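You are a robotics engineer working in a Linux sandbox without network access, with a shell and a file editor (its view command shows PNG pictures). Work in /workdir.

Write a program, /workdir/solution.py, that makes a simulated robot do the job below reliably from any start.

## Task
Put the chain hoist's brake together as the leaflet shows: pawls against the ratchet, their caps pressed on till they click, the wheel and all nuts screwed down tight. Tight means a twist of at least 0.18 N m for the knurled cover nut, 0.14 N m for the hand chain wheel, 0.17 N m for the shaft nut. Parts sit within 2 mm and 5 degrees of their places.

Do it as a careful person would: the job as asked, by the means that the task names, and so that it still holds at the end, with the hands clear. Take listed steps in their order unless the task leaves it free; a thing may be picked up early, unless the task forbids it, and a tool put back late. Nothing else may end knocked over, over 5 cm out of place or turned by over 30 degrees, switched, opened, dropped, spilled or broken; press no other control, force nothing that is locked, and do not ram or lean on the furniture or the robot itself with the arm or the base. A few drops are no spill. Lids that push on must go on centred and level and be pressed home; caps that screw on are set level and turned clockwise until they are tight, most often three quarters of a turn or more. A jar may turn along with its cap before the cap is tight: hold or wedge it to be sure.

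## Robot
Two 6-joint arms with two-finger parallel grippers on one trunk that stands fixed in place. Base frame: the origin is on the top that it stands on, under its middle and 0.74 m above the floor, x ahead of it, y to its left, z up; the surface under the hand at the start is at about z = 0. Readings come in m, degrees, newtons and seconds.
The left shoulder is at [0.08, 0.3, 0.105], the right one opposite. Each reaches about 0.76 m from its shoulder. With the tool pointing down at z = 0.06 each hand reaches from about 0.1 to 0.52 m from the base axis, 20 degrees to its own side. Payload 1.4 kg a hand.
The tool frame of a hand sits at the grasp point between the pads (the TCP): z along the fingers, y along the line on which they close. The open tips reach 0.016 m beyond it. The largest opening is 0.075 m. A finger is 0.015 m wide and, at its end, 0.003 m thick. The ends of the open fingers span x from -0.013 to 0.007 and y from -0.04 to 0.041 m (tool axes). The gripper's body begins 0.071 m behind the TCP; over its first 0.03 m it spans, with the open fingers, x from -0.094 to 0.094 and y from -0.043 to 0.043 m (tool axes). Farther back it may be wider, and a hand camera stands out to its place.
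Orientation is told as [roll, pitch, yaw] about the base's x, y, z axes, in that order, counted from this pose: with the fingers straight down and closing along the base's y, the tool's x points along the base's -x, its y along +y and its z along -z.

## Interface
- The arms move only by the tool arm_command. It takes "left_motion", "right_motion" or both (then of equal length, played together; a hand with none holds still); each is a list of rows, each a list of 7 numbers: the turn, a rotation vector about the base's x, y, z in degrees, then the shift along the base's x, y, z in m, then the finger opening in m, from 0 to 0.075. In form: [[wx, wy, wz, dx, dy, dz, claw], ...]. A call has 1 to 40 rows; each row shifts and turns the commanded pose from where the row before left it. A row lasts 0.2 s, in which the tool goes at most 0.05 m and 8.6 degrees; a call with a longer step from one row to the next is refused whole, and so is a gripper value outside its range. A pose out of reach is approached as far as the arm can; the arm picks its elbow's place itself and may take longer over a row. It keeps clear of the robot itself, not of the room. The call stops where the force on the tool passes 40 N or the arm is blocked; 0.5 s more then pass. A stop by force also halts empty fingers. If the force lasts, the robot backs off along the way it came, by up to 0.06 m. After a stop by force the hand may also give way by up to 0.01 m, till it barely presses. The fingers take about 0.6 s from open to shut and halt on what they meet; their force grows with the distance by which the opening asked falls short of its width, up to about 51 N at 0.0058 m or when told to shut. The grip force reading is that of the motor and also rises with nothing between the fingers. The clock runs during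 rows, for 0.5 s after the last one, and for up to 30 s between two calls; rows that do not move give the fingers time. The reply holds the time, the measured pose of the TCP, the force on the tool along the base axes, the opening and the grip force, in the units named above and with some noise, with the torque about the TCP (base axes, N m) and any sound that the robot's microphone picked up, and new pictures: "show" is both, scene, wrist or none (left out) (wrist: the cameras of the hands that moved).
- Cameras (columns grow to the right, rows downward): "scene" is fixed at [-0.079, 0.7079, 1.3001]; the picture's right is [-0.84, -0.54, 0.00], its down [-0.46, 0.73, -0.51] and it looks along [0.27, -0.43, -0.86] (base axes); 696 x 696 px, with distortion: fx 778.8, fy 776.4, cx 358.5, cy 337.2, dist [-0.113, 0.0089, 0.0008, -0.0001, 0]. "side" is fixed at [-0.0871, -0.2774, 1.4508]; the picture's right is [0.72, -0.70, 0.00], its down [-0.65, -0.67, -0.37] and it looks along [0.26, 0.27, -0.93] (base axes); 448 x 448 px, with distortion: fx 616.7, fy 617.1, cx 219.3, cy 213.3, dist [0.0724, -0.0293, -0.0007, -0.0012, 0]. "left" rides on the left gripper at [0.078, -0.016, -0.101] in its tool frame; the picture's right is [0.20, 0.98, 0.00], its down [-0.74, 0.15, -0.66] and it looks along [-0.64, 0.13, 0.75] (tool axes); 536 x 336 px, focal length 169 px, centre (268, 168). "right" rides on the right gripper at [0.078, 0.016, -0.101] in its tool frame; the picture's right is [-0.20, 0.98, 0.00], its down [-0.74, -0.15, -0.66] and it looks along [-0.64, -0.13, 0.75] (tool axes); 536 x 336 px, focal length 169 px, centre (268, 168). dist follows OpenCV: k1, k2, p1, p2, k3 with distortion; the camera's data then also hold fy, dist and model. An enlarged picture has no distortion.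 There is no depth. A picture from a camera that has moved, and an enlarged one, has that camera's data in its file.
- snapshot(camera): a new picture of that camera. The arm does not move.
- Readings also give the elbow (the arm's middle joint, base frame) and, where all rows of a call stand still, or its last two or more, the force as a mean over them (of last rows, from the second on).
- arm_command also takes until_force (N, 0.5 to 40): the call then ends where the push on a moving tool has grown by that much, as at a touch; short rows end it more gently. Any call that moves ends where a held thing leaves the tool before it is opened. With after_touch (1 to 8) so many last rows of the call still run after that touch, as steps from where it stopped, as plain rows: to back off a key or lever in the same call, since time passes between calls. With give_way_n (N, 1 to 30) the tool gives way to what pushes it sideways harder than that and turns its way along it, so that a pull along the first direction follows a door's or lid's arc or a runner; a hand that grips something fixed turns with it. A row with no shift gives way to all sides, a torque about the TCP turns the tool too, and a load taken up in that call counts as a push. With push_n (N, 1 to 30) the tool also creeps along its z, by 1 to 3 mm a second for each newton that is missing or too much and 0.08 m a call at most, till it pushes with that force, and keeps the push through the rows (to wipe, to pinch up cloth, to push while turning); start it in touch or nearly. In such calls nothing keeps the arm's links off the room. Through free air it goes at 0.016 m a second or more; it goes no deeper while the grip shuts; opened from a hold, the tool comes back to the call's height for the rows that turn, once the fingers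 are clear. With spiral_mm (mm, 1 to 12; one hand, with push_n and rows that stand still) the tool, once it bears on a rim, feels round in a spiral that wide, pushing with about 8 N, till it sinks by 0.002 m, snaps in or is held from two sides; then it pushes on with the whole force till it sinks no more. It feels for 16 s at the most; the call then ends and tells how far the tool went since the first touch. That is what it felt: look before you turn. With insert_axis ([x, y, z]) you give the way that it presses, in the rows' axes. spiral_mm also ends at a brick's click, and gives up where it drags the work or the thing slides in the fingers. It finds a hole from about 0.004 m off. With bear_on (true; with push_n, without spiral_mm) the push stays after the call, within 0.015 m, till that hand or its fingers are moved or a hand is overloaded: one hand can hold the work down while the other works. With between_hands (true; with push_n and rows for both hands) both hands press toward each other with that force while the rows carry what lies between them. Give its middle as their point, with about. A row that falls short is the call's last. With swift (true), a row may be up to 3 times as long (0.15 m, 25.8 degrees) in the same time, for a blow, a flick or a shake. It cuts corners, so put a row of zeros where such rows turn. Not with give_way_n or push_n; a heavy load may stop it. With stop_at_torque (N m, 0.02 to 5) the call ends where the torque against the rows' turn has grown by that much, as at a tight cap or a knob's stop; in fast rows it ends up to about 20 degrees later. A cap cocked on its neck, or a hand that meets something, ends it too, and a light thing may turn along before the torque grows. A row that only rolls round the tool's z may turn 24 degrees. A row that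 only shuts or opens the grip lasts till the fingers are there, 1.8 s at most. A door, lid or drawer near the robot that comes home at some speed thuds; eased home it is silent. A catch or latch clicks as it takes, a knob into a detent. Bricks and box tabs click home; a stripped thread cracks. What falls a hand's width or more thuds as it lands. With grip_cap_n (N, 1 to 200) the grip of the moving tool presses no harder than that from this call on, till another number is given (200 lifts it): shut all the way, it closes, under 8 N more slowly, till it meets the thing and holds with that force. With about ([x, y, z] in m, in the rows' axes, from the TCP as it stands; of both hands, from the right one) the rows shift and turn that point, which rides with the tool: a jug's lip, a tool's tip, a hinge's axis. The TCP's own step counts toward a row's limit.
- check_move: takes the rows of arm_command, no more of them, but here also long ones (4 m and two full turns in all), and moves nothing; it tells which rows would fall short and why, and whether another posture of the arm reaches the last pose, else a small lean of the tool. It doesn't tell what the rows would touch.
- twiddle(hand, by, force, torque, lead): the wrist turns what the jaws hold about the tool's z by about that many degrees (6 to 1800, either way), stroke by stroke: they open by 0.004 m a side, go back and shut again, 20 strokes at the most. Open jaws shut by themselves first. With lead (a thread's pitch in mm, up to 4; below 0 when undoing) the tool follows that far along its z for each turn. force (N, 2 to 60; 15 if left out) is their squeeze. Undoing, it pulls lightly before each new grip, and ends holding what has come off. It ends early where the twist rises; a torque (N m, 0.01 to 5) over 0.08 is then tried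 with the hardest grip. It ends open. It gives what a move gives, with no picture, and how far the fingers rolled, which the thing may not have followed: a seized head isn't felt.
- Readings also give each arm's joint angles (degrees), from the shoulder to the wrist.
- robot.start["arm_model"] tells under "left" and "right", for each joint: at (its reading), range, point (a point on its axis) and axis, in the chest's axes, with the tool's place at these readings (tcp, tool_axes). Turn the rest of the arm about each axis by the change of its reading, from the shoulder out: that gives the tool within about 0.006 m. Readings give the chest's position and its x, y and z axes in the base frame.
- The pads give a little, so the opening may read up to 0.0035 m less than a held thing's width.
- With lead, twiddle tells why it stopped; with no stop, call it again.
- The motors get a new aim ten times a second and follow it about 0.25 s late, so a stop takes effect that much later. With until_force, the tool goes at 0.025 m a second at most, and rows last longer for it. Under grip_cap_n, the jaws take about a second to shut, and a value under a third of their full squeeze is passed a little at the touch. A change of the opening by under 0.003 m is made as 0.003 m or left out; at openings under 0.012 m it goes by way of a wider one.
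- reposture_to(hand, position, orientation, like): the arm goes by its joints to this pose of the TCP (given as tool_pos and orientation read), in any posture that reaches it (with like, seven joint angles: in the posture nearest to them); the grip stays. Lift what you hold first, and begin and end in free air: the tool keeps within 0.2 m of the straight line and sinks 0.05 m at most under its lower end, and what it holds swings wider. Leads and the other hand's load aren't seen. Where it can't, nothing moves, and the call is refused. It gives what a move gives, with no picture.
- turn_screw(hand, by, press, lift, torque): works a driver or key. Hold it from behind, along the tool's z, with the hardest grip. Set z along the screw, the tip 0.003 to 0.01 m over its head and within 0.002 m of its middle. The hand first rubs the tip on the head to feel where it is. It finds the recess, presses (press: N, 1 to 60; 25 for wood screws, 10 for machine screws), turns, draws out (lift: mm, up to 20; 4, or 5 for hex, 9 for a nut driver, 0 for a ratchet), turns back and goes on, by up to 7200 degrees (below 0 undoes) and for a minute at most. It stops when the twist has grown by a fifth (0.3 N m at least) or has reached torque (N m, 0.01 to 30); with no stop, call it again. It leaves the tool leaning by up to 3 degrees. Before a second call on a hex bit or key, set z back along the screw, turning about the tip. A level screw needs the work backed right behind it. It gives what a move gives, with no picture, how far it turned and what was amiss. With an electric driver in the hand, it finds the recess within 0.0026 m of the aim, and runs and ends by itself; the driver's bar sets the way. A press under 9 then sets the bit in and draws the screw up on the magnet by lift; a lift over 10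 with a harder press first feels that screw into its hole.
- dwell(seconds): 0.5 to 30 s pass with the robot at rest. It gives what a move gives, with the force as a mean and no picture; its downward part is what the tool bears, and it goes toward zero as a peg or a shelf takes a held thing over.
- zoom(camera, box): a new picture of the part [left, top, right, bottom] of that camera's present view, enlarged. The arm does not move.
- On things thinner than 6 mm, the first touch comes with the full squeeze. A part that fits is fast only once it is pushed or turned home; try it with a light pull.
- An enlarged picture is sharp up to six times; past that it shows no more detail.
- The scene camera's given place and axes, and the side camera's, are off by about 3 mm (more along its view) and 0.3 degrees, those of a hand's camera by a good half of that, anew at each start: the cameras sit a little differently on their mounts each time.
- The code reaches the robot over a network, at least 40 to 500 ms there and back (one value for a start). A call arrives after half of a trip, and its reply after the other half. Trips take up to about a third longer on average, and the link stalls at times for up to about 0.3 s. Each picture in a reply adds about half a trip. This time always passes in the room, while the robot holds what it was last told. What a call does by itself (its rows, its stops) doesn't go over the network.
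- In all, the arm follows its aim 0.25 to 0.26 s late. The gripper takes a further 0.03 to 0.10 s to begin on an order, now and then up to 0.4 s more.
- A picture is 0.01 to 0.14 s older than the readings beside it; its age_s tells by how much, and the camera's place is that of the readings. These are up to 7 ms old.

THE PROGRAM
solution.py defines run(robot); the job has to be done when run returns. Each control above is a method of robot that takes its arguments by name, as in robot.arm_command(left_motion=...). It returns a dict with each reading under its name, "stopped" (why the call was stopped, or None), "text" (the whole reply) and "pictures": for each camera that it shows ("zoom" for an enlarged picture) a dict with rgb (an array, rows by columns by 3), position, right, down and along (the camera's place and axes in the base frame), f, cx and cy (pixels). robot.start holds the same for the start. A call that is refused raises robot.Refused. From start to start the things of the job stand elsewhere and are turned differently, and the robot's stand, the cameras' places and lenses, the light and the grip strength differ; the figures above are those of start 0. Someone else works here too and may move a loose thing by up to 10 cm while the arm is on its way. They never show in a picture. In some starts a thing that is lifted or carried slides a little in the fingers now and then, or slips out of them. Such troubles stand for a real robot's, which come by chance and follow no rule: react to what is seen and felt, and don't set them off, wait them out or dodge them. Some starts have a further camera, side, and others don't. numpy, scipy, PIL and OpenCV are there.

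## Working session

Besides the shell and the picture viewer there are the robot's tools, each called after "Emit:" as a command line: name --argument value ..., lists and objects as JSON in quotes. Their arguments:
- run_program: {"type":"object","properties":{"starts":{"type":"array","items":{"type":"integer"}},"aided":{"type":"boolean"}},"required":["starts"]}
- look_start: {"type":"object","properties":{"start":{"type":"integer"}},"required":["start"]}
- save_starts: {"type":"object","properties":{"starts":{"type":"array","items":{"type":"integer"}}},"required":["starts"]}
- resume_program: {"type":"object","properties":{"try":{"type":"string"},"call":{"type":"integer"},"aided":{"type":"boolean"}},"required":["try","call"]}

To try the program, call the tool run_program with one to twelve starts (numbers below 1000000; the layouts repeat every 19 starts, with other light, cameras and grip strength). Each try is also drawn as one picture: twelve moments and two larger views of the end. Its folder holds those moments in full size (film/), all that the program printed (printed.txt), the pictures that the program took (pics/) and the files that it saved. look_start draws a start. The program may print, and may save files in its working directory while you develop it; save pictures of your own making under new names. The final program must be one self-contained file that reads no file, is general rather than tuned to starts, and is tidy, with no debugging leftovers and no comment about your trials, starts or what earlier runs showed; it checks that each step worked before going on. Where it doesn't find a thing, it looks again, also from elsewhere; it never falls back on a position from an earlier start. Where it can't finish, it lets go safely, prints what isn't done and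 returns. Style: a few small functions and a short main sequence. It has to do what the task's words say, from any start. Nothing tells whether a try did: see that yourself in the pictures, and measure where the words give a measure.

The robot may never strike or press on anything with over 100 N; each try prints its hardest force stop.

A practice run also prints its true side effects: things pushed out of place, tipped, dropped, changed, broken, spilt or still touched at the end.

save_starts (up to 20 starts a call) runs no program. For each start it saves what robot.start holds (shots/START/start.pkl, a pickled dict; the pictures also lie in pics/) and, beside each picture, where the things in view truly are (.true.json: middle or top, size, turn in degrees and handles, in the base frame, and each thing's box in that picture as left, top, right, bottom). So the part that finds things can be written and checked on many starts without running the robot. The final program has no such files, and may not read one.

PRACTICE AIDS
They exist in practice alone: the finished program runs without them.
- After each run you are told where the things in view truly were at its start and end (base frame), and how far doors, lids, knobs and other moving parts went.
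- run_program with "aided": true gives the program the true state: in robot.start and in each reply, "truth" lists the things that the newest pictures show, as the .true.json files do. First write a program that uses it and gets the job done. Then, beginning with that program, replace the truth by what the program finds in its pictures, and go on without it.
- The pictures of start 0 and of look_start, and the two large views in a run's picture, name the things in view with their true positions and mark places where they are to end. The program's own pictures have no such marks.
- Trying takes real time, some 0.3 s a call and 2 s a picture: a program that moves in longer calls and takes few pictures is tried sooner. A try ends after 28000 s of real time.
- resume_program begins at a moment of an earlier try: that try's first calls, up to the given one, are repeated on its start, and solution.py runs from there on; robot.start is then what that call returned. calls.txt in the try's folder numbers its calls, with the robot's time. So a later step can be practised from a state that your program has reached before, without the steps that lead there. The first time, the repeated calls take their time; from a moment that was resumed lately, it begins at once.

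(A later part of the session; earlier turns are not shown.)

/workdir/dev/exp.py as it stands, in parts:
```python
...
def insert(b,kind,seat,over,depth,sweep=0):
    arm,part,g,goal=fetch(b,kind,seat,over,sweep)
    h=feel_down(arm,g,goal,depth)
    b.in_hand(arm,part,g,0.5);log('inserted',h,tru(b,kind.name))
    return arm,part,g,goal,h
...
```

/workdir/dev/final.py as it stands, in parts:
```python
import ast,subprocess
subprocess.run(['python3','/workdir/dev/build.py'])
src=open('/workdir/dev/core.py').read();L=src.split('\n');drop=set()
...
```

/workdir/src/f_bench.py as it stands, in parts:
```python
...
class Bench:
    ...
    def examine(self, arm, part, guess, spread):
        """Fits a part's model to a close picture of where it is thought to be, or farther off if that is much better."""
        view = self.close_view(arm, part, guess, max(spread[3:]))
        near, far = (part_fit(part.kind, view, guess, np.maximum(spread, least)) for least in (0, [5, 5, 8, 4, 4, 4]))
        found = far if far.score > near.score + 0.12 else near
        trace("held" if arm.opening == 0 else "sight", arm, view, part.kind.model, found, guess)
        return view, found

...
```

```bash
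cd /workdir; cat src/h_skills.py
```

```text
# ---------------------------------------------------------------- handling

def shut(carry):
    carry.arm.jaws(0)
    if not carry.held:
        raise Trouble(f"the {carry.part.kind.name} is not between the fingers")


def grip(bench, carry, on_pin=False):
    """Closes the hand on a part that lies about or sits on its pin."""
    def locate(doubt):
        if on_pin:
            bench.gauge(arm, screens=part.screens(1))
        else:
            bench.sight(arm, part, doubt)

    arm, part, kind = carry.arm, carry.part, carry.part.kind
    bench.carry = carry
    bench.bad_grips.append((arm, part.pose @ carry.grasp))
    bench.travel(arm, arm.highest(part.pose @ carry.grasp, 50), kind.width + 30)
    locate(7)
    above = shift(z=np.ptp(kind.bounds(part.pose)[:, 2]) - kind.tips + 4)
    arm.move(arm.highest(above @ part.pose @ carry.grasp, 8), opening=kind.width + 2 * MARGIN)
    arm.settle(above @ part.pose @ carry.grasp, 2)
    locate(1.5)
    arm.settle(above @ part.pose @ carry.grasp, 1.2)
    arm.move(part.pose @ carry.grasp, pace=4)
    shut(carry)
    carry.grasp = inv(part.pose) @ arm.tool
    carry.grasp = carry.grasp @ shift(y=inv(carry.grasp)[1, 3])
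    trace("grip", arm)


def take(bench, carry):
    grip(bench, carry)
    carry.arm.move(carry.arm.highest(carry.arm.aim(), 30), pace=12)
    bench.check_grasp(carry)
    bench.bad_grips.clear()


def release(carry):
    """Takes the strain off the arm, so that it does not spring, and opens the hand a little."""
    arm = carry.arm
    if carry.held:
        arm.move(carry.tool(max(carry.height, -0.5), carry.yaw), pace=4)
    if arm.opening == 0:
        carry.part.pose = levelled(carry.pose)
    arm.jaws(max(arm.width, carry.part.kind.width + MARGIN))


def let_go(carry):
    release(carry)
    carry.arm.move(carry.arm.highest(carry.arm.tool, 40), pace=15)


def creep(carry, floor, free=np.inf):
    """Goes down with a light push till the part bears or is at the floor. Above free, it is kept centred."""
    arm, height = carry.arm, carry.height
    while carry.held:
        wanted = max(height - (10 if height > free + 10 else 3.5), floor - 2)
        if height > free:
            arm.trim(0.4)
            arm.move(carry.tool(wanted), pace=4)
        else:
            arm.move(shift(z=wanted - (inv(carry.goal) @ arm.aim() @ inv(carry.grasp))[2, 3]) @ arm.aim(), pace=1.8)
        trace(f"creep {(inv(carry.goal) @ carry.pose)[:3, 3]} {arm.reply[arm.side + '_contact_force']}")
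        if carry.height > height - 1 or wanted <= floor - 2:
            return carry.height
        height = carry.height
    raise Trouble(f"the {carry.part.kind.name} came out of the hand")


def put_down(bench, carry):
    """Sets a held part on the table."""
    bench.travel(carry.arm, carry.arm.highest(carry.tool(0), 25))
    creep(carry, -8, 6)
    let_go(carry)
    carry.part.pose[2, 3], carry.part.astray = 0, False
    bench.carry = None


def pull(bench, carry):
    """Pulls a part over the table with the fingertips."""
    arm, part, way = carry.arm, carry.part, shift(*(carry.goal - carry.part.pose)[:3, 3])
    bench.carry = carry
    bench.bad_grips.append((arm, part.pose @ carry.grasp))
    bench.travel(arm, arm.highest(part.pose @ carry.grasp, 50), OPEN)
    bench.sight(arm, part, 7)
    arm.jaws(carry.opening)
    arm.settle(shift(z=part.kind.height) @ part.pose @ carry.grasp, 1.5)
    arm.move(shift(z=-1) @ part.pose @ carry.grasp, pace=6)
    arm.move(way @ arm.aim(), pace=8)
    arm.move(arm.highest(shift(*-0.1 * way[:2, 3]) @ arm.aim(), 40), pace=10)
    part.pose = way @ part.pose
    trace("pulled", arm)
    find_again(bench, part)


def set_aside(bench, carry):
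    """Lets a held part go close above a free place on the table."""
    kind, solids = carry.part.kind, bench.solids(carry.part)
    carry.goal = landing(carry.arm, kind, carry.grasp, free_spots(kind, solids, carry.pose, 60), solids)[1]
    bench.travel(carry.arm, carry.arm.highest(carry.tool(0), 25))
    carry.arm.settle(carry.tool(0), 1.5)
    let_go(carry)


def fetch(bench, step):
    """Brings a part for a step to above its seat, by way of the table where one grip will not do."""
    def best(planner, *details, limit=np.inf):
        parts = bench.all_of(step.kind)
        ways = [way for part in parts for way in planner(bench.arms, part, bench.solids(part), *details)]
        return bench.first_allowed(way for way in best_first(ways) if way.cost < limit)

    for _ in range(6):
        if carry := best(carries, step.goal(bench), step.rise, step.sweeps, limit=9):
            trace(f"FETCH {step.kind.name} {carry.arm.side} {carry.cost:.1f} tilt {180 - lean_of(carry.grasp):.0f} sweep {carry.sweep}")
            take(bench, carry)
            bench.travel(carry.arm, carry.arm.highest(carry.tool(step.clear), 11))
            return carry
        if carry := best(relays, step.goal(bench), step.rise, step.sweeps):
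            trace(f"RELAY {step.kind.name} {carry.arm.side} {carry.cost:.1f} {carry.goal[:2, 3]}")
            take(bench, carry)
            put_down(bench, carry)
        elif carry := best(turnovers):
            trace(f"TURNOVER {step.kind.name} {carry.arm.side} {carry.cost:.1f} {lean_of(carry.part.pose):.0f} to {lean_of(carry.goal):.0f} {carry.goal[:3, 3]}")
            take(bench, carry)
            set_aside(bench, carry)
            find_again(bench, carry.part)
        elif carry := best(topples) or best(pulls):
            trace(f"PULL {step.kind.name} {carry.arm.side} {carry.cost:.1f} {carry.goal[:2, 3]}")
            pull(bench, carry)
        else:
            break
    bench.bad_grips.clear()
    for part in bench.all_of(step.kind):
        find_again(bench, part)
    raise Trouble(f"there is no way to grip the {step.kind.name}")


def grip_on_pin(bench, step, part):
    """Takes hold again of a part that is on its pin."""
    for _ in range(2):
        ways = carries(bench.arms, part, bench.solids(part), step.goal(bench), step.rise, step.sweeps)
        ways = [way for way in ways if step.swing or abs(yaw_of(inv(way.goal) @ part.pose)) < 30]
        if carry := bench.first_allowed(ways):
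            trace(f"REGRIP {step.kind.name} {carry.arm.side} {carry.cost:.1f} tilt {180 - lean_of(carry.grasp):.0f}")
            grip(bench, carry, on_pin=True)
            bench.check_grasp(carry)
            return carry
        bench.bad_grips.clear()
    raise Trouble(f"there is no way to grip the {step.kind.name} on its pin")


def regrip(carry, height, yaw):
    """Opens the hand and closes it again at another height and turn."""
    arm = carry.arm
    arm.jaws(carry.part.kind.width + 14)
    arm.follow(carry.tool(height, np.linspace(carry.yaw, yaw, 13)[1:]))
    if norm(difference(arm.aim(), arm.tool)[3:]) > 1.5:
        arm.trim(0.8)
        arm.move(carry.tool(height, yaw))
    shut(carry)


def align(bench, carry, height, bias):
    """Centres the held part over its seat by pictures. Its distance from the camera is the least sure, and is
    taken as greater by the bias."""
    arm = carry.arm
    bench.check_grasp(carry)
    for hand in bench.arms:
        hand.heard = ""
    ray = apply(inv(carry.pose), arm.camera()[:3, 3])[:2]
    carry.grasp = shift(*bias * ray / norm(ray)) @ carry.grasp
    for _ in range(4):
        arm.settle(carry.tool(height), 1)
        before = carry.pose
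        bench.gauge(arm, screens=Part(carry.part.kind, levelled(before)).screens(1))
        if norm(difference(before, carry.pose)[3:]) < 0.6:
            break
    trace(f"aligned {untwist(inv(carry.goal) @ carry.pose)}", arm)


def let_slide(bench, carry, step):
    """Lets a part that binds on its pin find its own way down, takes it again, and gives its new height."""
    height = carry.height
    release(carry)
    for guess in (step.rest, height):
        offset = bench.find_on_pin(carry, guess, [2, 2, 12, .5, .5, 3], carry.arm)
        if offset is not None:
            regrip(carry, offset[2, 3], yaw_of(offset))
            return carry.height
    raise Trouble(f"the {step.kind.name} binds on its pin")


def feel_round(carry, width):
    """Feels for the hole in a spiral. Gives the height down to which the part was pushed, and whether it sank in."""
    sank, height = not carry.arm.bear_down(8, spiral_mm=width), carry.height
    trace(f"spiral {untwist(inv(carry.goal) @ carry.pose)}", carry.arm)
    if not sank:
        carry.arm.relax()
        trace(f"relaxed {untwist(inv(carry.goal) @ carry.pose)}", carry.arm)
    return height, sank


def sink(bench, carry, step, width):
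    """Takes a part down as far as it goes, and gives that height. On a rim, the hand feels round for the hole."""
    for _ in range(4):
        height, sank = creep(carry, step.rest, step.free), False
        if height > max(step.rest + 2, step.guided):
            height, sank = feel_round(carry, width)
        elif height > step.rest + 2:
            height = let_slide(bench, carry, step)
        if height < step.rest + 2 or not (sank and carry.centred):
            break
    return height


def lower(bench, carry, step, bias=0):
    """Lowers a part over its pin to where it comes to rest."""
    for width in (3.5, 4.5, 3, 6):
        if carry.height > step.clear:
            align(bench, carry, step.clear + 3, bias)
        elif step.free < step.clear:
            align(bench, carry, step.free - 1, bias)
        if sink(bench, carry, step, width) < step.rest + 2 and carry.centred:
            return
        withdraw(carry, step)
    raise Trouble(f"the {step.kind.name} does not go over its pin")


def withdraw(carry, step):
    """Lifts the part off its pin, or from beside it."""
    arm = carry.arm
    if carry.centred:
        arm.move(carry.tool(carry.height + 1, carry.yaw), pace=4)
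    arm.move(arm.highest(arm.aim(), step.clear + 10 - carry.height), pace=8)
    arm.command = arm.reading


# ---------------------------------------------------------------- the ways of fitting a part

def slide_on(bench, carry, step):
    lower(bench, carry, step)
    let_go(carry)


def press_on(bench, carry, step):
    """Slides on a ring that may sit tight. If it has been taken again where it stuck, it is pressed home."""
    if carry.height < 5 and carry.off_centre < 2.5:
        carry.arm.bear_down(28, 2.4)
        trace(f"pressed {untwist(inv(carry.goal) @ carry.pose)} {carry.arm.reply[carry.arm.side + '_contact_force']}")
        carry.arm.relax()
    else:
        lower(bench, carry, step)
    let_go(carry)


def engage_pawl(bench, carry, step):
    """Puts a pawl on clear of the teeth and swings it against them."""
    lower(bench, carry, step)
    arm = carry.arm
    arm.move(carry.tool(-0.5, carry.yaw), pace=4)
    bench.measure_grasp(carry)
    for _ in range(3):
        if abs(step.swing - carry.yaw) > 0.4:
            arm.move(arm.aim() @ inv(carry.grasp) @ turn("z", step.swing - carry.yaw) @ carry.grasp, swing=2)
    trace(f"swung {untwist(inv(carry.goal) @ carry.pose)}")
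    let_go(carry)


def press_cap(bench, carry, step):
    """Sets a cap on its stud and presses it ever harder till it clicks."""
    lower(bench, carry, step)
    for force in (12, 20, 30, 30):
        if carry.held and not bench.clicked:
            carry.arm.bear_down(force, 1.6)
            trace(f"pressed {force} {untwist(inv(carry.goal) @ carry.pose)} {carry.arm.heard}", carry.arm)
    carry.arm.relax()
    let_go(carry)
    if not bench.clicked:
        raise Trouble("the pawl cap does not click")


def stroke(carry, height, pitch, start, torque, swing):
    """Turns the part clockwise along its thread, and tells whether it ran free."""
    yaws = np.linspace(start, -carry.sweep, 13)[1:]
    free = carry.arm.follow(carry.tool(height + pitch * (yaws - start) / 360, yaws), stop_at_torque=torque, swing=swing)
    trace(f"stroke {free} {untwist(inv(carry.goal) @ carry.pose)} {carry.arm.reply[carry.arm.side + '_torque']}", carry.arm)
    return free


def is_caught(carry):
    """Tries with a light pull whether the part is on its thread."""
    arm, before, start = carry.arm, carry.height, carry.arm.tool
    arm.move(shift(z=7) @ start, pace=2)
    trace(f"pulled {before:.1f} {carry.height - before:.1f} {arm.reply[arm.side + '_contact_force']}", arm)
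    caught = carry.height < before + 3.2 and carry.held
    if caught:
        arm.move(start)
    return caught


def start_thread(bench, carry, step):
    """Sets a part on its thread and turns it till it has caught."""
    if carry.height < step.rest + 2 and is_caught(carry):
        return
    for bias in (0, 0, 1, -1, 2, -2):
        if carry.height < step.clear + 5:
            withdraw(carry, step)
        carry.arm.follow(carry.tool(carry.height, np.linspace(carry.yaw, 0, 9)))
        lower(bench, carry, step, bias)
        if not carry.arm.can_reach(carry.tool(step.rest + 8, np.array([0, -carry.sweep])), -1).all():
            break
        stroke(carry, min(carry.height, step.rest) - 1.5, step.pitch, carry.yaw, 0.3, 5)
        if is_caught(carry):
            return
    withdraw(carry, step)
    raise Trouble(f"the {step.kind.name} does not catch on its thread")


def screw_on(bench, carry, step):
    """Screws a part down, stroke by stroke, till it has twice withstood more than the twist that is asked for."""
    height = min(carry.height, step.rest - step.pitch * carry.sweep / 360)
    start_thread(bench, carry, step)
    free = True
    for _ in range(50):
        start = min(0, (carry.yaw - 10) % 60 - 50)
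        regrip(carry, height, start)
        stopped, free = not free, stroke(carry, height, step.pitch, start, *((0.25, 6) if free else (0.35, 1.5)))
        if stopped and not free and carry.yaw > start - 15:
            let_go(carry)
            return
        height = max(0, height + step.pitch * (carry.yaw - start) / 360)
    raise Trouble(f"the {step.kind.name} does not get tight")
```

```bash
cd /workdir; cat src/i_main.py
```

```text
# ---------------------------------------------------------------- the job

@dataclass(eq=False)
class Step:
    """A part's seat on the plate, and heights above that seat: of its pin's tip, of where it comes to rest before
    it is pressed or screwed, down to which it hangs free round the pin, and from which it slides on by itself.
    A pawl is put on short by its swing."""
    kind: Kind
    skill: callable
    seat: np.ndarray
    clear: float
    rest: float = 0
    free: float = np.inf
    guided: float = 0
    pitch: float = 0
    swing: float = 0

    @property
    def rise(self):
        return self.clear + 11

    @property
    def sweeps(self):
        return (120, 90) if self.pitch else (0,)

    def goal(self, bench):
        return bench.hoist @ shift(z=PLATE) @ self.seat


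BRAKE = [Step(HUB, slide_on, shift(), 72),
         Step(DISC, slide_on, shift(z=6), 66, free=15),
         Step(BUSH, slide_on, shift(z=9), 63, free=12),
         Step(RATCHET, press_on, shift(z=9), 63, free=10),
         Step(DISC, slide_on, shift(z=15), 57, free=6)]
PAWLS = [Step(PAWL, engage_pawl, turn("z", side) @ shift(STUD, 0, 8) @ turn("z", 86), 15.5, swing=5.5)
         for side in (0, 180)]
CAPS = [Step(CAP, press_cap, shift(side * STUD, 0, 16), 7.5, rest=2) for side in (1, -1)]
DRIVE = [Step(WHEEL, screw_on, shift(z=19), 53, rest=12, guided=45, pitch=4),
         Step(WASHER, slide_on, shift(z=59), 13),
         Step(SHAFT_NUT, screw_on, shift(z=63), 9, rest=8.5, pitch=1.4),
         Step(GUARD, slide_on, shift(z=62) @ turn("z", 90), 11),
         *(Step(COVER_NUT, screw_on, shift(0, side * POST, 79), 8, rest=8, pitch=1.3) for side in (1, -1))]
STEPS = BRAKE + PAWLS + CAPS + DRIVE


def sits_right(bench, carry, step, arm=None):
    offset = bench.find_on_pin(carry, 0, [5, 5, 5, .5, .5, .7] if step.swing else [1, 1, 8, .5, .5, 2], arm)
    if offset is None or norm(offset[:2, 3]) > 2.5 or offset[2, 3] > (1.3 if step in BRAKE else 1.9):
        return False
    return abs(yaw_of(offset) - step.swing + 0.3) < 2.5 if step.swing else lean_of(offset) < 2


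def check_seat(bench, carry, step, arm=None):
    """Makes sure that a part that has been let go sits in its place, if need be by a look from elsewhere."""
    part = carry.part
    if not (sits_right(bench, carry, step, arm) or sits_right(bench, carry, step)):
        raise Trouble(f"the {step.kind.name} does not sit right")
    part.pose = turned_like(carry.goal, part.pose)
    part.fitted, bench.carry = True, None
    trace("DONE", None, None, bench, step)


def empty_hand(bench):
    """Leaves a held part on its pin if it is on it, else on the table."""
    carry, step = bench.carry, bench.step
    on_pin = norm(carry.pose[:2, 3] - step.goal(bench)[:2, 3]) < 12 and carry.height < step.clear - 1
    if carry.held and not on_pin:
        set_aside(bench, carry)
    else:
        let_go(carry)


def recover(bench, step):
    """Finds the part again after a mishap, and gives it if it is on its pin."""
    carry, seat = bench.carry, step.goal(bench)[:2, 3]
    if carry is None:
        return None
    empty_hand(bench)
    if norm(carry.goal[:2, 3] - seat) < 1 and norm(carry.part.pose[:2, 3] - seat) < 45:
        for height, doubt in ((step.rest, 2), (step.clear / 2, step.clear / 3)):
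            if bench.find_on_pin(carry, height, [4, 4, 20, 1.5, 1.5, doubt]) is not None:
                return carry.part
    find_again(bench, carry.part)
    return None


def fit_part(bench, step):
    bench.step = step
    on_pin = recover(bench, step)
    if not bench.all_of(step.kind):
        bench.parts.append(Part(step.kind, bench.hoist))
        find_again(bench, bench.parts[-1])
    carry = grip_on_pin(bench, step, on_pin) if on_pin else fetch(bench, step)
    step.skill(bench, carry, step)
    check_seat(bench, carry, step, carry.arm)
    return carry


def persist(tries, action, bench, *details):
    """Does something, and tries again after a mishap."""
    while True:
        try:
            return action(bench, *details)
        except (Trouble, bench.robot.Refused) as trouble:
            trace(f"TROUBLE {trouble}", None, None, bench, *details)
            tries -= 6 if isinstance(trouble, Lost) else 1
            if tries <= 0:
                raise
            print(f"Mishap: {trouble}.")


def check_again(bench, carry, step):
    """Puts a fitted part right if later work has moved it."""
    carry.part.fitted, bench.carry = False, carry
    try:
        check_seat(bench, carry, step)
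    except Trouble as trouble:
        trace(f"TROUBLE {trouble}", None, None, bench, step)
        return persist(12, fit_part, bench, step)
    return carry


def clear_hands(bench):
    try:
        if bench.carry:
            empty_hand(bench)
        bench.make_way()
    except (Trouble, bench.robot.Refused) as trouble:
        print(f"The hands are not clear: {trouble}.")


def run(robot):
    bench, done = Bench(robot), {}
    try:
        persist(2, survey, bench)
        for step in BRAKE + PAWLS + CAPS:
            done[step] = persist(12, fit_part, bench, step)
        for step in BRAKE[-1:] + PAWLS:
            done[step] = check_again(bench, done.pop(step), step)
        for step in DRIVE:
            done[step] = persist(12, fit_part, bench, step)
    except (Trouble, robot.Refused) as trouble:
        print(f"Stopped: {trouble}. Not done: {', '.join(step.kind.name for step in STEPS if step not in done)}.")
    clear_hands(bench)
```

```bash
cd /workdir; python3 - <<'E'
import sys
sys.path.insert(0,'/workdir/dev'); from sub import sub
sub('f_bench.py','"""Fits a part\'s model to a close picture of where it is thought to be, or farther off if that is much better."""','"""Fits a part\'s model to a close picture of where it is thought to be, or farther off if much better."""')
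E
python3 dev/final.py; awk 'length>120{print FILENAME": "FNR": "length}' solution.py; python3 -c "import solution; print('ok')"; python3 -m pyflakes solution.py 2>&1 | head; cp solution.py /tmp/solution_070.py; rm -rf /tmp/src_070; cp -r src /tmp/src_070; df -h /workdir | tail -1; du -sh runs; python3 -c "
for n in range(570,589): print(n, n%19, end='; ')"
```

```text
2063 lines; long: []
ok
python3.13: No module named pyflakes
/dev/vda        252G   31G   51G  38% /
30G	runs
570 0; 571 1; 572 2; 573 3; 574 4; 575 5; 576 6; 577 7; 578 8; 579 9; 580 10; 581 11; 582 12; 583 13; 584 14; 585 15; 586 16; 587 17; 588 18; 
```

Emit:
run_program --starts '[577,578,579,580,581,582,583,584,585,586,587,588]'

```text
start 577: the program ran to its end; ended at 1944 s after 1130 calls; force stops 0; side effects: none; picture: runs/070_start577/film.png
truly, at the start (base frame, m): brake hub middle [0.174, 0.207, 0.03], turned -94.0 degrees; friction disc middle [0.264, 0.204, 0.023], turned -94.0 degrees; friction disc middle [0.258, 0.118, 0.023], turned -94.0 degrees; bronze bush middle [0.169, 0.127, 0.024], turned -94.0 degrees; ratchet ring middle [0.252, 0.029, 0.024], turned -94.0 degrees; check washer middle [0.164, 0.052, 0.023], turned -94.0 degrees; pawl middle [0.266, -0.306, 0.004], turned -73.0 degrees; pawl middle [0.356, -0.318, 0.004], turned -59.0 degrees; wheel guard middle [0.518, -0.543, 0.009], turned -135.0 degrees; pawl cap middle [0.235, -0.369, 0.006], turned -98.0 degrees; knurled cover nut middle [0.347, -0.536, 0.007], turned 175.0 degrees; pawl cap middle [0.288, -0.584, 0.006], turned -31.0 degrees; knurled cover nut middle [0.373, -0.427, 0.007], turned 75.0 degrees; hand chain wheel middle [0.515, -0.339, 0.02], turned 79.0 degrees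; shaft nut middle [0.154, -0.302, 0.006], turned 66.0 degrees; brake parts rest middle [0.213, 0.119, 0.011], turned -94.0 degrees
truly, at the end (base frame, m): brake hub middle [0.36, -0.15, 0.094], turned -136.0 degrees; friction disc middle [0.36, -0.149, 0.102], turned -147.0 degrees; friction disc middle [0.361, -0.15, 0.093], turned -148.0 degrees; bronze bush middle [0.36, -0.149, 0.097], turned -140.0 degrees; ratchet ring middle [0.36, -0.149, 0.097], turned -138.0 degrees; check washer middle [0.36, -0.149, 0.146], turned -130.0 degrees; pawl middle [0.322, -0.157, 0.097], turned -88.0 degrees; pawl middle [0.399, -0.143, 0.097], turned 91.0 degrees; wheel guard middle [0.36, -0.149, 0.156], turned -90.0 degrees; pawl cap middle [0.313, -0.15, 0.107], turned -33.0 degrees; knurled cover nut middle [0.36, -0.08, 0.171], turned -64.0 degrees; pawl cap middle [0.407, -0.15, 0.107], turned 38.0 degrees; knurled cover nut middle [0.36, -0.22, 0.171], turned 157.0 degrees; hand chain wheel middle [0.36, -0.15, 0.123], turned 171.0 degrees; shaft nut middle [0.36, -0.15, 0.153], turned 83.0 degrees
Mishap: the pawl cap is not where it was.
Mishap: the pawl cap is not well in the hand.
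Mishap: the right arm was stopped on its way: stopped in row 4 (right hand): the held thing left the tool; the commanded pose is now the measured one.
Mishap: the right arm was stopped on its way: stopped in row 12 (right hand): the arm was blocked (arm near the robot's body); the commanded pose is now the measured one.
Mishap: the right arm was stopped on its way: stopped in row 6 (right hand): the held thing left the tool; the commanded pose is now the measured one.
Mishap: the shaft nut is not between the fingers.

start 578: the program ran to its end; ended at 2082 s after 1018 calls; force stops 0; side effects: none; picture: runs/070_start578/film.png
truly, at the start (base frame, m): brake hub middle [0.248, 0.286, 0.03], turned -73.0 degrees; friction disc middle [0.333, 0.316, 0.023], turned -73.0 degrees; friction disc middle [0.359, 0.234, 0.023], turned -73.0 degrees; bronze bush middle [0.272, 0.21, 0.024], turned -73.0 degrees; ratchet ring middle [0.386, 0.149, 0.024], turned -73.0 degrees; check washer middle [0.295, 0.138, 0.023], turned -73.0 degrees; pawl middle [0.282, -0.266, 0.004], turned -79.0 degrees; pawl middle [0.212, -0.298, 0.004], turned -122.0 degrees; wheel guard middle [0.512, -0.542, 0.009], turned -49.0 degrees; pawl cap middle [0.198, -0.378, 0.006], turned 35.0 degrees; knurled cover nut middle [0.314, -0.35, 0.007], turned 78.0 degrees; pawl cap middle [0.236, -0.422, 0.006], turned -2.0 degrees; knurled cover nut middle [0.244, -0.516, 0.007], turned -9.0 degrees; hand chain wheel middle [0.429, -0.266, 0.02], turned 155.0 degrees; shaft nut middle [0.173, -0.204, 0.006], turned 132.0 degrees; brake parts rest middle [0.317, 0.218, 0.011], turned -73.0 degrees
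truly, at the end (base frame, m): brake hub middle [0.36, -0.1, 0.094], turned -59.0 degrees; friction disc middle [0.36, -0.101, 0.102], turned -93.0 degrees; ratchet ring middle [0.361, -0.099, 0.097], turned -113.0 degrees; check washer middle [0.36, -0.1, 0.146], turned -110.0 degrees; pawl middle [0.399, -0.093, 0.097], turned 90.0 degrees; pawl middle [0.322, -0.107, 0.097], turned -87.0 degrees; wheel guard middle [0.36, -0.099, 0.156], turned 90.0 degrees; pawl cap middle [0.313, -0.1, 0.107], turned 153.0 degrees; knurled cover nut middle [0.36, -0.17, 0.171], turned 175.0 degrees; pawl cap middle [0.407, -0.1, 0.107], turned 93.0 degrees; knurled cover nut middle [0.36, -0.03, 0.171], turned 143.0 degrees; hand chain wheel middle [0.36, -0.1, 0.123], turned -120.0 degrees; shaft nut middle [0.36, -0.1, 0.153], turned 143.0 degrees; packing block middle [0.24, 0.965, 0.018], turned -90.0 degrees
Mishap: the pawl is not where it was.

start 579: the program ran to its end; ended at 1985 s after 1134 calls; force stops 0; side effects: none; picture: runs/070_start579/film.png
truly, at the start (base frame, m): brake hub middle [0.368, 0.575, 0.03], turned -106.0 degrees; friction disc middle [0.455, 0.553, 0.023], turned -106.0 degrees; friction disc middle [0.432, 0.47, 0.023], turned -106.0 degrees; bronze bush middle [0.346, 0.498, 0.024], turned -106.0 degrees; ratchet ring middle [0.408, 0.385, 0.024], turned -106.0 degrees; check washer middle [0.326, 0.426, 0.023], turned -106.0 degrees; pawl middle [0.203, -0.014, 0.004], turned -72.0 degrees; pawl middle [0.25, -0.111, 0.004], turned -65.0 degrees; wheel guard middle [0.572, -0.21, 0.009], turned 32.0 degrees; pawl cap middle [0.138, -0.152, 0.006], turned 130.0 degrees; knurled cover nut middle [0.417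, -0.178, 0.007], turned 163.0 degrees; pawl cap middle [0.218, -0.331, 0.006], turned 32.0 degrees; knurled cover nut middle [0.355, -0.271, 0.007], turned -49.0 degrees; hand chain wheel middle [0.441, -0.037, 0.02], turned 128.0 degrees; shaft nut middle [0.317, -0.021, 0.006], turned 30.0 degrees; brake parts rest middle [0.388, 0.481, 0.011], turned -106.0 degrees
truly, at the end (base frame, m): brake hub middle [0.36, 0.15, 0.094], turned -178.0 degrees; friction disc middle [0.36, 0.149, 0.102], turned -164.0 degrees; friction disc middle [0.36, 0.15, 0.093], turned -151.0 degrees; bronze bush middle [0.36, 0.149, 0.097], turned -168.0 degrees; ratchet ring middle [0.36, 0.149, 0.097], turned -138.0 degrees; pawl middle [0.322, 0.143, 0.097], turned -90.0 degrees; wheel guard middle [0.36, 0.151, 0.156], turned 90.0 degrees; knurled cover nut middle [0.36, 0.08, 0.171], turned 96.0 degrees; pawl cap middle [0.313, 0.15, 0.107], turned 165.0 degrees; knurled cover nut middle [0.36, 0.22, 0.171], turned -2.0 degrees; hand chain wheel middle [0.36, 0.15, 0.123], turned 170.0 degrees; chalk flask middle [0.1, -0.88, 0.051], turned -90.0 degrees; pocket tape middle [0.1, -0.955, 0.015], turned -90.0 degrees; chalk reel middle [0.01, -0.95, 0.016], turned -90.0 degrees; brake parts rest middle [0.388, 0.481, 0.011], turned -106.0 degrees; plumb bob middle [0.1, -1.027, 0.013], turned -90.0 degrees
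Mishap: the pawl is not where it was.
Mishap: the left arm was stopped on its way: stopped in row 7 (left hand): the held thing left the tool; the commanded pose is now the measured one.

start 580: the program ran to its end; ended at 1508 s after 923 calls; force stops 0; side effects: none; picture: runs/070_start580/film.png
truly, at the start (base frame, m): brake hub middle [0.45, 0.483, 0.03], turned -126.0 degrees; friction disc middle [0.525, 0.433, 0.023], turned -126.0 degrees; friction disc middle [0.474, 0.363, 0.023], turned -126.0 degrees; bronze bush middle [0.403, 0.419, 0.024], turned -126.0 degrees; ratchet ring middle [0.422, 0.291, 0.024], turned -126.0 degrees; check washer middle [0.359, 0.358, 0.023], turned -126.0 degrees; pawl middle [0.182, 0.178, 0.004], turned -102.0 degrees; pawl middle [0.241, 0.008, 0.004], turned -149.0 degrees; wheel guard middle [0.241, -0.272, 0.009], turned -44.0 degrees; pawl cap middle [0.16, -0.023, 0.006], turned -137.0 degrees; knurled cover nut middle [0.125, -0.054, 0.007], turned -151.0 degrees; pawl cap middle [0.065, -0.106, 0.006], turned -124.0 degrees; knurled cover nut middle [0.139, -0.157, 0.007], turned 143.0 degrees; hand chain wheel middle [0.27, -0.098, 0.02], turned -138.0 degrees; shaft nut middle [0.239, 0.223, 0.006], turned 158.0 degrees; brake parts rest middle [0.437, 0.388, 0.011], turned -126.0 degrees
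truly, at the end (base frame, m): brake hub middle [0.361, 0.134, 0.094], turned 127.0 degrees; friction disc middle [0.361, 0.134, 0.102], turned -171.0 degrees; friction disc middle [0.362, 0.134, 0.093], turned -170.0 degrees; bronze bush middle [0.362, 0.134, 0.097], turned -174.0 degrees; ratchet ring middle [0.362, 0.133, 0.097], turned -165.0 degrees; check washer middle [0.361, 0.134, 0.146], turned -175.0 degrees; pawl middle [0.328, 0.156, 0.097], turned -135.0 degrees; pawl middle [0.393, 0.112, 0.097], turned 47.0 degrees; wheel guard middle [0.361, 0.135, 0.156], turned 45.0 degrees; pawl cap middle [0.394, 0.101, 0.107], turned -96.0 degrees; knurled cover nut middle [0.41, 0.184, 0.171], turned -21.0 degrees; pawl cap middle [0.327, 0.168, 0.107], turned -19.0 degrees; knurled cover nut middle [0.311, 0.085, 0.171], turned -69.0 degrees; hand chain wheel middle [0.361, 0.134, 0.123], turned -65.0 degrees; shaft nut middle [0.361, 0.134, 0.153], turned -32.0 degrees; tool holder leaflet middle [-0.255, -0.65, 0.133], turned -135.0 degrees
Mishap: the brake hub is not well in the hand.

start 581: the program ran to its end; ended at 1694 s after 994 calls; force stops 0; side effects: none; picture: runs/070_start581/film.png
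truly, at the start (base frame, m): brake hub middle [0.291, 0.444, 0.03], turned -81.0 degrees; friction disc middle [0.379, 0.46, 0.023], turned -81.0 degrees; friction disc middle [0.392, 0.375, 0.023], turned -81.0 degrees; bronze bush middle [0.303, 0.365, 0.024], turned -81.0 degrees; ratchet ring middle [0.405, 0.287, 0.024], turned -81.0 degrees; check washer middle [0.314, 0.291, 0.023], turned -81.0 degrees; pawl middle [0.255, -0.084, 0.004], turned -80.0 degrees; pawl middle [0.19, -0.052, 0.004], turned -59.0 degrees; wheel guard middle [0.489, -0.182, 0.009], turned 109.0 degrees; pawl cap middle [0.175, -0.177, 0.006], turned 72.0 degrees; knurled cover nut middle [0.398, -0.256, 0.007], turned -152.0 degrees; pawl cap middle [0.172, -0.239, 0.006], turned 173.0 degrees; knurled cover nut middle [0.314, -0.391, 0.007], turned 109.0 degrees; hand chain wheel middle [0.351, -0.145, 0.02], turned -96.0 degrees; shaft nut middle [0.105, 0.063, 0.006], turned 126.0 degrees; brake parts rest middle [0.348, 0.367, 0.011], turned -81.0 degrees
truly, at the end (base frame, m): brake hub middle [0.36, 0.05, 0.094], turned -149.0 degrees; friction disc middle [0.36, 0.049, 0.093], turned 174.0 degrees; friction disc middle [0.36, 0.05, 0.102], turned -175.0 degrees; bronze bush middle [0.36, 0.049, 0.097], turned -178.0 degrees; ratchet ring middle [0.361, 0.049, 0.097], turned -102.0 degrees; check washer middle [0.36, 0.05, 0.146], turned -80.0 degrees; pawl middle [0.399, 0.057, 0.097], turned 90.0 degrees; pawl middle [0.321, 0.043, 0.097], turned -90.0 degrees; wheel guard middle [0.36, 0.051, 0.156], turned -90.0 degrees; pawl cap middle [0.407, 0.05, 0.107], turned 129.0 degrees; knurled cover nut middle [0.36, 0.12, 0.171], turned -65.0 degrees; pawl cap middle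 [0.313, 0.05, 0.107], turned -164.0 degrees; knurled cover nut middle [0.36, -0.02, 0.171], turned -161.0 degrees; hand chain wheel middle [0.36, 0.05, 0.123], turned -70.0 degrees; shaft nut middle [0.36, 0.05, 0.153], turned -48.0 degrees; chalk flask middle [0.1, -0.98, 0.051], turned -90.0 degrees

start 582: the program ran to its end; ended at 2107 s after 1159 calls; force stops 0; side effects: none; picture: runs/070_start582/film.png
truly, at the start (base frame, m): brake hub middle [0.24, 0.404, 0.03], turned -69.0 degrees; friction disc middle [0.323, 0.439, 0.023], turned -69.0 degrees; friction disc middle [0.354, 0.359, 0.023], turned -69.0 degrees; bronze bush middle [0.268, 0.329, 0.024], turned -69.0 degrees; ratchet ring middle [0.385, 0.275, 0.024], turned -69.0 degrees; check washer middle [0.295, 0.259, 0.023], turned -69.0 degrees; pawl middle [0.212, -0.128, 0.004], turned -84.0 degrees; pawl middle [0.235, -0.187, 0.004], turned -126.0 degrees; wheel guard middle [0.588, -0.149, 0.009], turned -121.0 degrees; pawl cap middle [0.097, -0.123, 0.006], turned -73.0 degrees; knurled cover nut middle [0.332, -0.263, 0.007], turned -120.0 degrees; pawl cap middle [0.15, -0.286, 0.006], turned -74.0 degrees; knurled cover nut middle [0.346, -0.322, 0.007], turned 173.0 degrees; hand chain wheel middle [0.368, -0.138, 0.02], turned 20.0 degrees; shaft nut middle [0.241, -0.038, 0.006], turned 104.0 degrees; brake parts rest middle [0.312, 0.341, 0.011], turned -69.0 degrees
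truly, at the end (base frame, m): brake hub middle [0.36, 0.05, 0.094], turned -171.0 degrees; friction disc middle [0.36, 0.049, 0.102], turned -177.0 degrees; friction disc middle [0.36, 0.049, 0.093], turned -122.0 degrees; bronze bush middle [0.36, 0.049, 0.097], turned -82.0 degrees; ratchet ring middle [0.36, 0.049, 0.097], turned -100.0 degrees; check washer middle [0.36, 0.049, 0.146], turned -79.0 degrees; pawl middle [0.398, 0.057, 0.097], turned 92.0 degrees; pawl middle [0.322, 0.043, 0.097], turned -89.0 degrees; wheel guard middle [0.36, 0.05, 0.156], turned -90.0 degrees; pawl cap middle [0.407, 0.05, 0.107], turned -7.0 degrees; knurled cover nut middle [0.36, 0.12, 0.171], turned -32.0 degrees; pawl cap middle [0.313, 0.05, 0.107], turned 12.0 degrees; knurled cover nut middle [0.36, -0.02, 0.171], turned -93.0 degrees; hand chain wheel middle [0.36, 0.05, 0.123], turned 50.0 degrees; shaft nut middle [0.36, 0.05, 0.153], turned -168.0 degrees; chalk flask middle [0.1, -0.98, 0.051], turned -90.0 degrees
Mishap: the friction disc is not well in the hand.

start 583: the program ran to its end; ended at 1930 s after 1129 calls; force stops 0; side effects: none; picture: runs/070_start583/film.png
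truly, at the start (base frame, m): brake hub middle [0.223, 0.337, 0.03], turned -68.0 degrees; friction disc middle [0.306, 0.373, 0.023], turned -68.0 degrees; friction disc middle [0.338, 0.293, 0.023], turned -68.0 degrees; bronze bush middle [0.253, 0.262, 0.024], turned -68.0 degrees; ratchet ring middle [0.371, 0.21, 0.024], turned -68.0 degrees; check washer middle [0.281, 0.193, 0.023], turned -68.0 degrees; pawl middle [0.18, -0.086, 0.004], turned -80.0 degrees; pawl middle [0.086, -0.156, 0.004], turned -61.0 degrees; wheel guard middle [0.458, -0.176, 0.009], turned 100.0 degrees; pawl cap middle [0.18, -0.141, 0.006], turned 50.0 degrees; knurled cover nut middle [0.252, -0.269, 0.007], turned -146.0 degrees; pawl cap middle [0.195, -0.416, 0.006], turned -77.0 degrees; knurled cover nut middle [0.321, -0.311, 0.007], turned 102.0 degrees; hand chain wheel middle [0.305, -0.178, 0.02], turned -94.0 degrees; shaft nut middle [0.123, -0.024, 0.006], turned -83.0 degrees; brake parts rest middle [0.297, 0.274, 0.011], turned -68.0 degrees
truly, at the end (base frame, m): brake hub middle [0.31, 0.0, 0.094], turned -95.0 degrees; friction disc middle [0.309, 0.0, 0.102], turned -92.0 degrees; friction disc middle [0.31, -0.001, 0.093], turned -100.0 degrees; bronze bush middle [0.31, 0.0, 0.097], turned -71.0 degrees; ratchet ring middle [0.309, 0.0, 0.097], turned -100.0 degrees; check washer middle [0.31, -0.001, 0.146], turned -69.0 degrees; pawl middle [0.348, 0.007, 0.097], turned 91.0 degrees; pawl middle [0.272, -0.007, 0.097], turned -88.0 degrees; wheel guard middle [0.31, 0.001, 0.156], turned 90.0 degrees; pawl cap middle [0.357, 0.0, 0.107], turned 67.0 degrees; knurled cover nut middle [0.31, 0.07, 0.171], turned -76.0 degrees; pawl cap middle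 [0.263, 0.0, 0.107], turned 73.0 degrees; knurled cover nut middle [0.31, -0.07, 0.171], turned -165.0 degrees; hand chain wheel middle [0.31, 0.0, 0.123], turned -50.0 degrees; shaft nut middle [0.31, 0.0, 0.153], turned 64.0 degrees; chalk flask middle [0.05, -1.03, 0.051], turned -90.0 degrees
Mishap: the pawl is not well in the hand.

start 584: the program ran to its end; ended at 1891 s after 1096 calls; force stops 0; side effects: none; picture: runs/070_start584/film.png
truly, at the start (base frame, m): brake hub middle [0.325, 0.239, 0.03], turned -109.0 degrees; friction disc middle [0.411, 0.212, 0.023], turned -109.0 degrees; friction disc middle [0.383, 0.131, 0.023], turned -109.0 degrees; bronze bush middle [0.299, 0.164, 0.024], turned -109.0 degrees; ratchet ring middle [0.353, 0.047, 0.024], turned -109.0 degrees; check washer middle [0.274, 0.093, 0.023], turned -109.0 degrees; pawl middle [0.138, -0.2, 0.004], turned -115.0 degrees; pawl middle [0.238, -0.393, 0.004], turned -84.0 degrees; wheel guard middle [0.57, -0.414, 0.009], turned 26.0 degrees; pawl cap middle [0.129, -0.459, 0.006], turned 89.0 degrees; knurled cover nut middle [0.182, -0.386, 0.007], turned 152.0 degrees; pawl cap middle [0.149, -0.54, 0.006], turned 99.0 degrees; knurled cover nut middle [0.425, -0.56, 0.007], turned -48.0 degrees; hand chain wheel middle [0.397, -0.343, 0.02], turned -106.0 degrees; shaft nut middle [0.237, -0.167, 0.006], turned 16.0 degrees; brake parts rest middle [0.339, 0.144, 0.011], turned -109.0 degrees
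truly, at the end (base frame, m): brake hub middle [0.36, -0.15, 0.094], turned -140.0 degrees; friction disc middle [0.36, -0.15, 0.102], turned -176.0 degrees; friction disc middle [0.361, -0.15, 0.093], turned -147.0 degrees; bronze bush middle [0.36, -0.15, 0.097], turned -143.0 degrees; ratchet ring middle [0.36, -0.15, 0.097], turned -156.0 degrees; check washer middle [0.361, -0.15, 0.146], turned -139.0 degrees; pawl middle [0.322, -0.157, 0.097], turned -89.0 degrees; pawl middle [0.398, -0.143, 0.097], turned 93.0 degrees; wheel guard middle [0.36, -0.149, 0.156], turned 90.0 degrees; pawl cap middle [0.313, -0.15, 0.107], turned -122.0 degrees; knurled cover nut middle [0.36, -0.22, 0.171], turned -52.0 degrees; pawl cap middle [0.407, -0.15, 0.107], turned -149.0 degrees; knurled cover nut middle [0.36, -0.08, 0.171], turned 69.0 degrees; hand chain wheel middle [0.36, -0.15, 0.123], turned -10.0 degrees; shaft nut middle [0.36, -0.15, 0.153], turned 13.0 degrees; packing block middle [0.24, 0.915, 0.018], turned -90.0 degrees
Mishap: the friction disc does not sit right.
Mishap: the friction disc is not between the fingers.
Mishap: the friction disc is not between the fingers.
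Mishap: the friction disc is not between the fingers.

start 585: the program ran to its end; ended at 3463 s after 1641 calls; force stops 1, the hardest at 46 N; side effects: none; picture: runs/070_start585/film.png
truly, at the start (base frame, m): brake hub middle [0.37, 0.443, 0.03], turned -90.0 degrees; friction disc middle [0.46, 0.447, 0.023], turned -90.0 degrees; friction disc middle [0.461, 0.361, 0.023], turned -90.0 degrees; bronze bush middle [0.371, 0.363, 0.024], turned -90.0 degrees; ratchet ring middle [0.462, 0.272, 0.024], turned -90.0 degrees; check washer middle [0.372, 0.288, 0.023], turned -90.0 degrees; pawl middle [0.196, -0.021, 0.004], turned -85.0 degrees; pawl middle [0.198, -0.106, 0.004], turned -114.0 degrees; wheel guard middle [0.392, -0.348, 0.009], turned -108.0 degrees; pawl cap middle [0.194, -0.216, 0.006], turned -161.0 degrees; knurled cover nut middle [0.234, -0.261, 0.007], turned 177.0 degrees; pawl cap middle [0.228, -0.166, 0.006], turned -66.0 degrees; knurled cover nut middle [0.276, -0.336, 0.007], turned 109.0 degrees; hand chain wheel middle [0.416, -0.148, 0.02], turned 177.0 degrees; shaft nut middle [0.149, 0.097, 0.006], turned -28.0 degrees; brake parts rest middle [0.416, 0.358, 0.011], turned -90.0 degrees
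truly, at the end (base frame, m): brake hub middle [0.36, 0.05, 0.094], turned -151.0 degrees; friction disc middle [0.36, 0.05, 0.093], turned 175.0 degrees; pawl middle [0.322, 0.043, 0.097], turned -89.0 degrees; pawl middle [0.399, 0.058, 0.097], turned 89.0 degrees; wheel guard middle [0.361, 0.051, 0.156], turned -90.0 degrees; pawl cap middle [0.313, 0.05, 0.107], turned -142.0 degrees; knurled cover nut middle [0.36, 0.12, 0.171], turned -80.0 degrees; knurled cover nut middle [0.36, -0.02, 0.171], turned -105.0 degrees; hand chain wheel middle [0.36, 0.05, 0.123], turned -140.0 degrees; chalk flask middle [0.1, -0.98, 0.051], turned -90.0 degrees; brake parts rest middle [0.385, 0.353, 0.011], turned -92.0 degrees; pocket tape middle [0.1, -1.055, 0.015], turned -90.0 degrees; chalk reel middle [0.01, -1.05, 0.016], turned -90.0 degrees
Mishap: the brake hub is not well in the hand.
Mishap: the friction disc is not well in the hand.
Mishap: the pawl is not between the fingers.
Mishap: the pawl is not well in the hand.
Mishap: the pawl does not sit right.
Mishap: the pawl cap is not where it was.
Mishap: the knurled cover nut does not catch on its thread.
Mishap: the knurled cover nut is not between the fingers.
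Mishap: the knurled cover nut is not where it was.
Mishap: the knurled cover nut is not where it was.
Mishap: the knurled cover nut is not where it was.
Mishap: the knurled cover nut is not between the fingers.
Mishap: the left arm cannot reach there.
Mishap: the left arm does not get to where it is sent.

start 586: the program ran to its end; ended at 1761 s after 973 calls; force stops 0; side effects: none; picture: runs/070_start586/film.png
truly, at the start (base frame, m): brake hub middle [0.257, 0.378, 0.03], turned -75.0 degrees; friction disc middle [0.343, 0.405, 0.023], turned -75.0 degrees; friction disc middle [0.365, 0.322, 0.023], turned -75.0 degrees; bronze bush middle [0.278, 0.301, 0.024], turned -75.0 degrees; ratchet ring middle [0.389, 0.236, 0.024], turned -75.0 degrees; check washer middle [0.297, 0.229, 0.023], turned -75.0 degrees; pawl middle [0.307, -0.156, 0.004], turned -63.0 degrees; pawl middle [0.357, -0.092, 0.004], turned -88.0 degrees; wheel guard middle [0.276, -0.428, 0.009], turned -164.0 degrees; pawl cap middle [0.261, -0.28, 0.006], turned 32.0 degrees; knurled cover nut middle [0.472, -0.24, 0.007], turned -142.0 degrees; pawl cap middle [0.252, -0.197, 0.006], turned -116.0 degrees; knurled cover nut middle [0.307, -0.256, 0.007], turned 152.0 degrees; hand chain wheel middle [0.449, -0.111, 0.02], turned -6.0 degrees; shaft nut middle [0.175, -0.009, 0.006], turned -78.0 degrees; brake parts rest middle [0.322, 0.308, 0.011], turned -75.0 degrees
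truly, at the end (base frame, m): brake hub middle [0.36, 0.05, 0.094], turned -149.0 degrees; friction disc middle [0.36, 0.05, 0.102], turned -177.0 degrees; friction disc middle [0.36, 0.049, 0.093], turned -95.0 degrees; bronze bush middle [0.36, 0.049, 0.097], turned -81.0 degrees; ratchet ring middle [0.361, 0.049, 0.097], turned -100.0 degrees; check washer middle [0.36, 0.05, 0.146], turned -79.0 degrees; pawl middle [0.399, 0.057, 0.097], turned 90.0 degrees; pawl middle [0.322, 0.043, 0.097], turned -88.0 degrees; wheel guard middle [0.36, 0.051, 0.156], turned -90.0 degrees; pawl cap middle [0.313, 0.05, 0.107], turned 109.0 degrees; knurled cover nut middle [0.36, -0.02, 0.171], turned -63.0 degrees; pawl cap middle [0.407, 0.05, 0.107], turned -68.0 degrees; knurled cover nut middle [0.36, 0.12, 0.171], turned -116.0 degrees; hand chain wheel middle [0.36, 0.05, 0.123], turned 65.0 degrees; shaft nut middle [0.36, 0.05, 0.153], turned 12.0 degrees; chalk flask middle [0.1, -0.98, 0.051], turned -90.0 degrees

start 587: the program ran to its end; ended at 1978 s after 1085 calls; force stops 0; side effects: none; picture: runs/070_start587/film.png
truly, at the start (base frame, m): brake hub middle [0.25, 0.417, 0.03], turned -68.0 degrees; friction disc middle [0.332, 0.454, 0.023], turned -68.0 degrees; friction disc middle [0.364, 0.374, 0.023], turned -68.0 degrees; bronze bush middle [0.28, 0.343, 0.024], turned -68.0 degrees; ratchet ring middle [0.398, 0.292, 0.024], turned -68.0 degrees; check washer middle [0.308, 0.273, 0.023], turned -68.0 degrees; pawl middle [0.217, -0.004, 0.004], turned -73.0 degrees; pawl middle [0.277, -0.11, 0.004], turned -67.0 degrees; wheel guard middle [0.5, -0.321, 0.009], turned -87.0 degrees; pawl cap middle [0.113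, -0.195, 0.006], turned 115.0 degrees; knurled cover nut middle [0.182, -0.125, 0.007], turned -106.0 degrees; pawl cap middle [0.236, -0.337, 0.006], turned 86.0 degrees; knurled cover nut middle [0.424, -0.337, 0.007], turned 165.0 degrees; hand chain wheel middle [0.411, -0.132, 0.02], turned -82.0 degrees; shaft nut middle [0.156, 0.046, 0.006], turned -143.0 degrees; brake parts rest middle [0.323, 0.355, 0.011], turned -68.0 degrees
truly, at the end (base frame, m): brake hub middle [0.36, 0.05, 0.094], turned -111.0 degrees; friction disc middle [0.36, 0.049, 0.102], turned -175.0 degrees; friction disc middle [0.36, 0.049, 0.093], turned -95.0 degrees; bronze bush middle [0.36, 0.049, 0.097], turned -81.0 degrees; ratchet ring middle [0.36, 0.048, 0.097], turned -100.0 degrees; check washer middle [0.36, 0.049, 0.146], turned -59.0 degrees; pawl middle [0.322, 0.043, 0.097], turned -89.0 degrees; pawl middle [0.399, 0.057, 0.097], turned 89.0 degrees; wheel guard middle [0.36, 0.051, 0.156], turned 90.0 degrees; pawl cap middle [0.313, 0.05, 0.107], turned -153.0 degrees; knurled cover nut middle [0.36, 0.12, 0.171], turned -1.0 degrees; pawl cap middle [0.407, 0.05, 0.107], turned -168.0 degrees; knurled cover nut middle [0.36, -0.02, 0.171], turned -108.0 degrees; hand chain wheel middle [0.36, 0.05, 0.123], turned 28.0 degrees; shaft nut middle [0.36, 0.05, 0.153], turned 13.0 degrees; chalk flask middle [0.1, -0.98, 0.051], turned -90.0 degrees
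Mishap: the right arm was stopped on its way: stopped in row 4 (right hand): the held thing left the tool; the commanded pose is now the measured one.
Mishap: the hand chain wheel came out of the hand.

start 588: the program ran to its end; ended at 1633 s after 929 calls; force stops 0; side effects: none; picture: runs/070_start588/film.png
truly, at the start (base frame, m): brake hub middle [0.522, 0.569, 0.03], turned -162.0 degrees; friction disc middle [0.553, 0.485, 0.023], turned -162.0 degrees; friction disc middle [0.471, 0.458, 0.023], turned -162.0 degrees; bronze bush middle [0.446, 0.544, 0.024], turned -162.0 degrees; ratchet ring middle [0.387, 0.43, 0.024], turned -162.0 degrees; check washer middle [0.375, 0.521, 0.023], turned -162.0 degrees; pawl middle [0.2, 0.244, 0.004], turned -126.0 degrees; pawl middle [0.114, 0.187, 0.004], turned -113.0 degrees; wheel guard middle [0.18, -0.148, 0.009], turned -132.0 degrees; pawl cap middle [0.07, 0.074, 0.006], turned 98.0 degrees; knurled cover nut middle [0.207, -0.008, 0.007], turned 129.0 degrees; pawl cap middle [0.002, -0.08, 0.006], turned -55.0 degrees; knurled cover nut middle [0.116, -0.017, 0.007], turned -155.0 degrees; hand chain wheel middle [0.384, 0.008, 0.02], turned -65.0 degrees; shaft nut middle [0.277, 0.368, 0.006], turned -90.0 degrees; brake parts rest middle [0.455, 0.5, 0.011], turned -162.0 degrees
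truly, at the end (base frame, m): brake hub middle [0.361, 0.205, 0.094], turned 153.0 degrees; friction disc middle [0.361, 0.205, 0.102], turned 156.0 degrees; friction disc middle [0.361, 0.205, 0.093], turned 138.0 degrees; bronze bush middle [0.361, 0.204, 0.097], turned 146.0 degrees; ratchet ring middle [0.361, 0.204, 0.097], turned 175.0 degrees; check washer middle [0.361, 0.205, 0.146], turned 143.0 degrees; pawl middle [0.393, 0.183, 0.097], turned 45.0 degrees; pawl middle [0.329, 0.227, 0.097], turned -133.0 degrees; wheel guard middle [0.362, 0.206, 0.156], turned 45.0 degrees; pawl cap middle [0.394, 0.172, 0.107], turned -147.0 degrees; knurled cover nut middle [0.41, 0.255, 0.171], turned -116.0 degrees; pawl cap middle [0.327, 0.238, 0.107], turned 110.0 degrees; knurled cover nut middle [0.311, 0.156, 0.171], turned -29.0 degrees; hand chain wheel middle [0.361, 0.205, 0.123], turned 5.0 degrees; shaft nut middle [0.361, 0.205, 0.153], turned -82.0 degrees; tool holder leaflet middle [-0.255, -0.579, 0.133], turned -135.0 degrees
```

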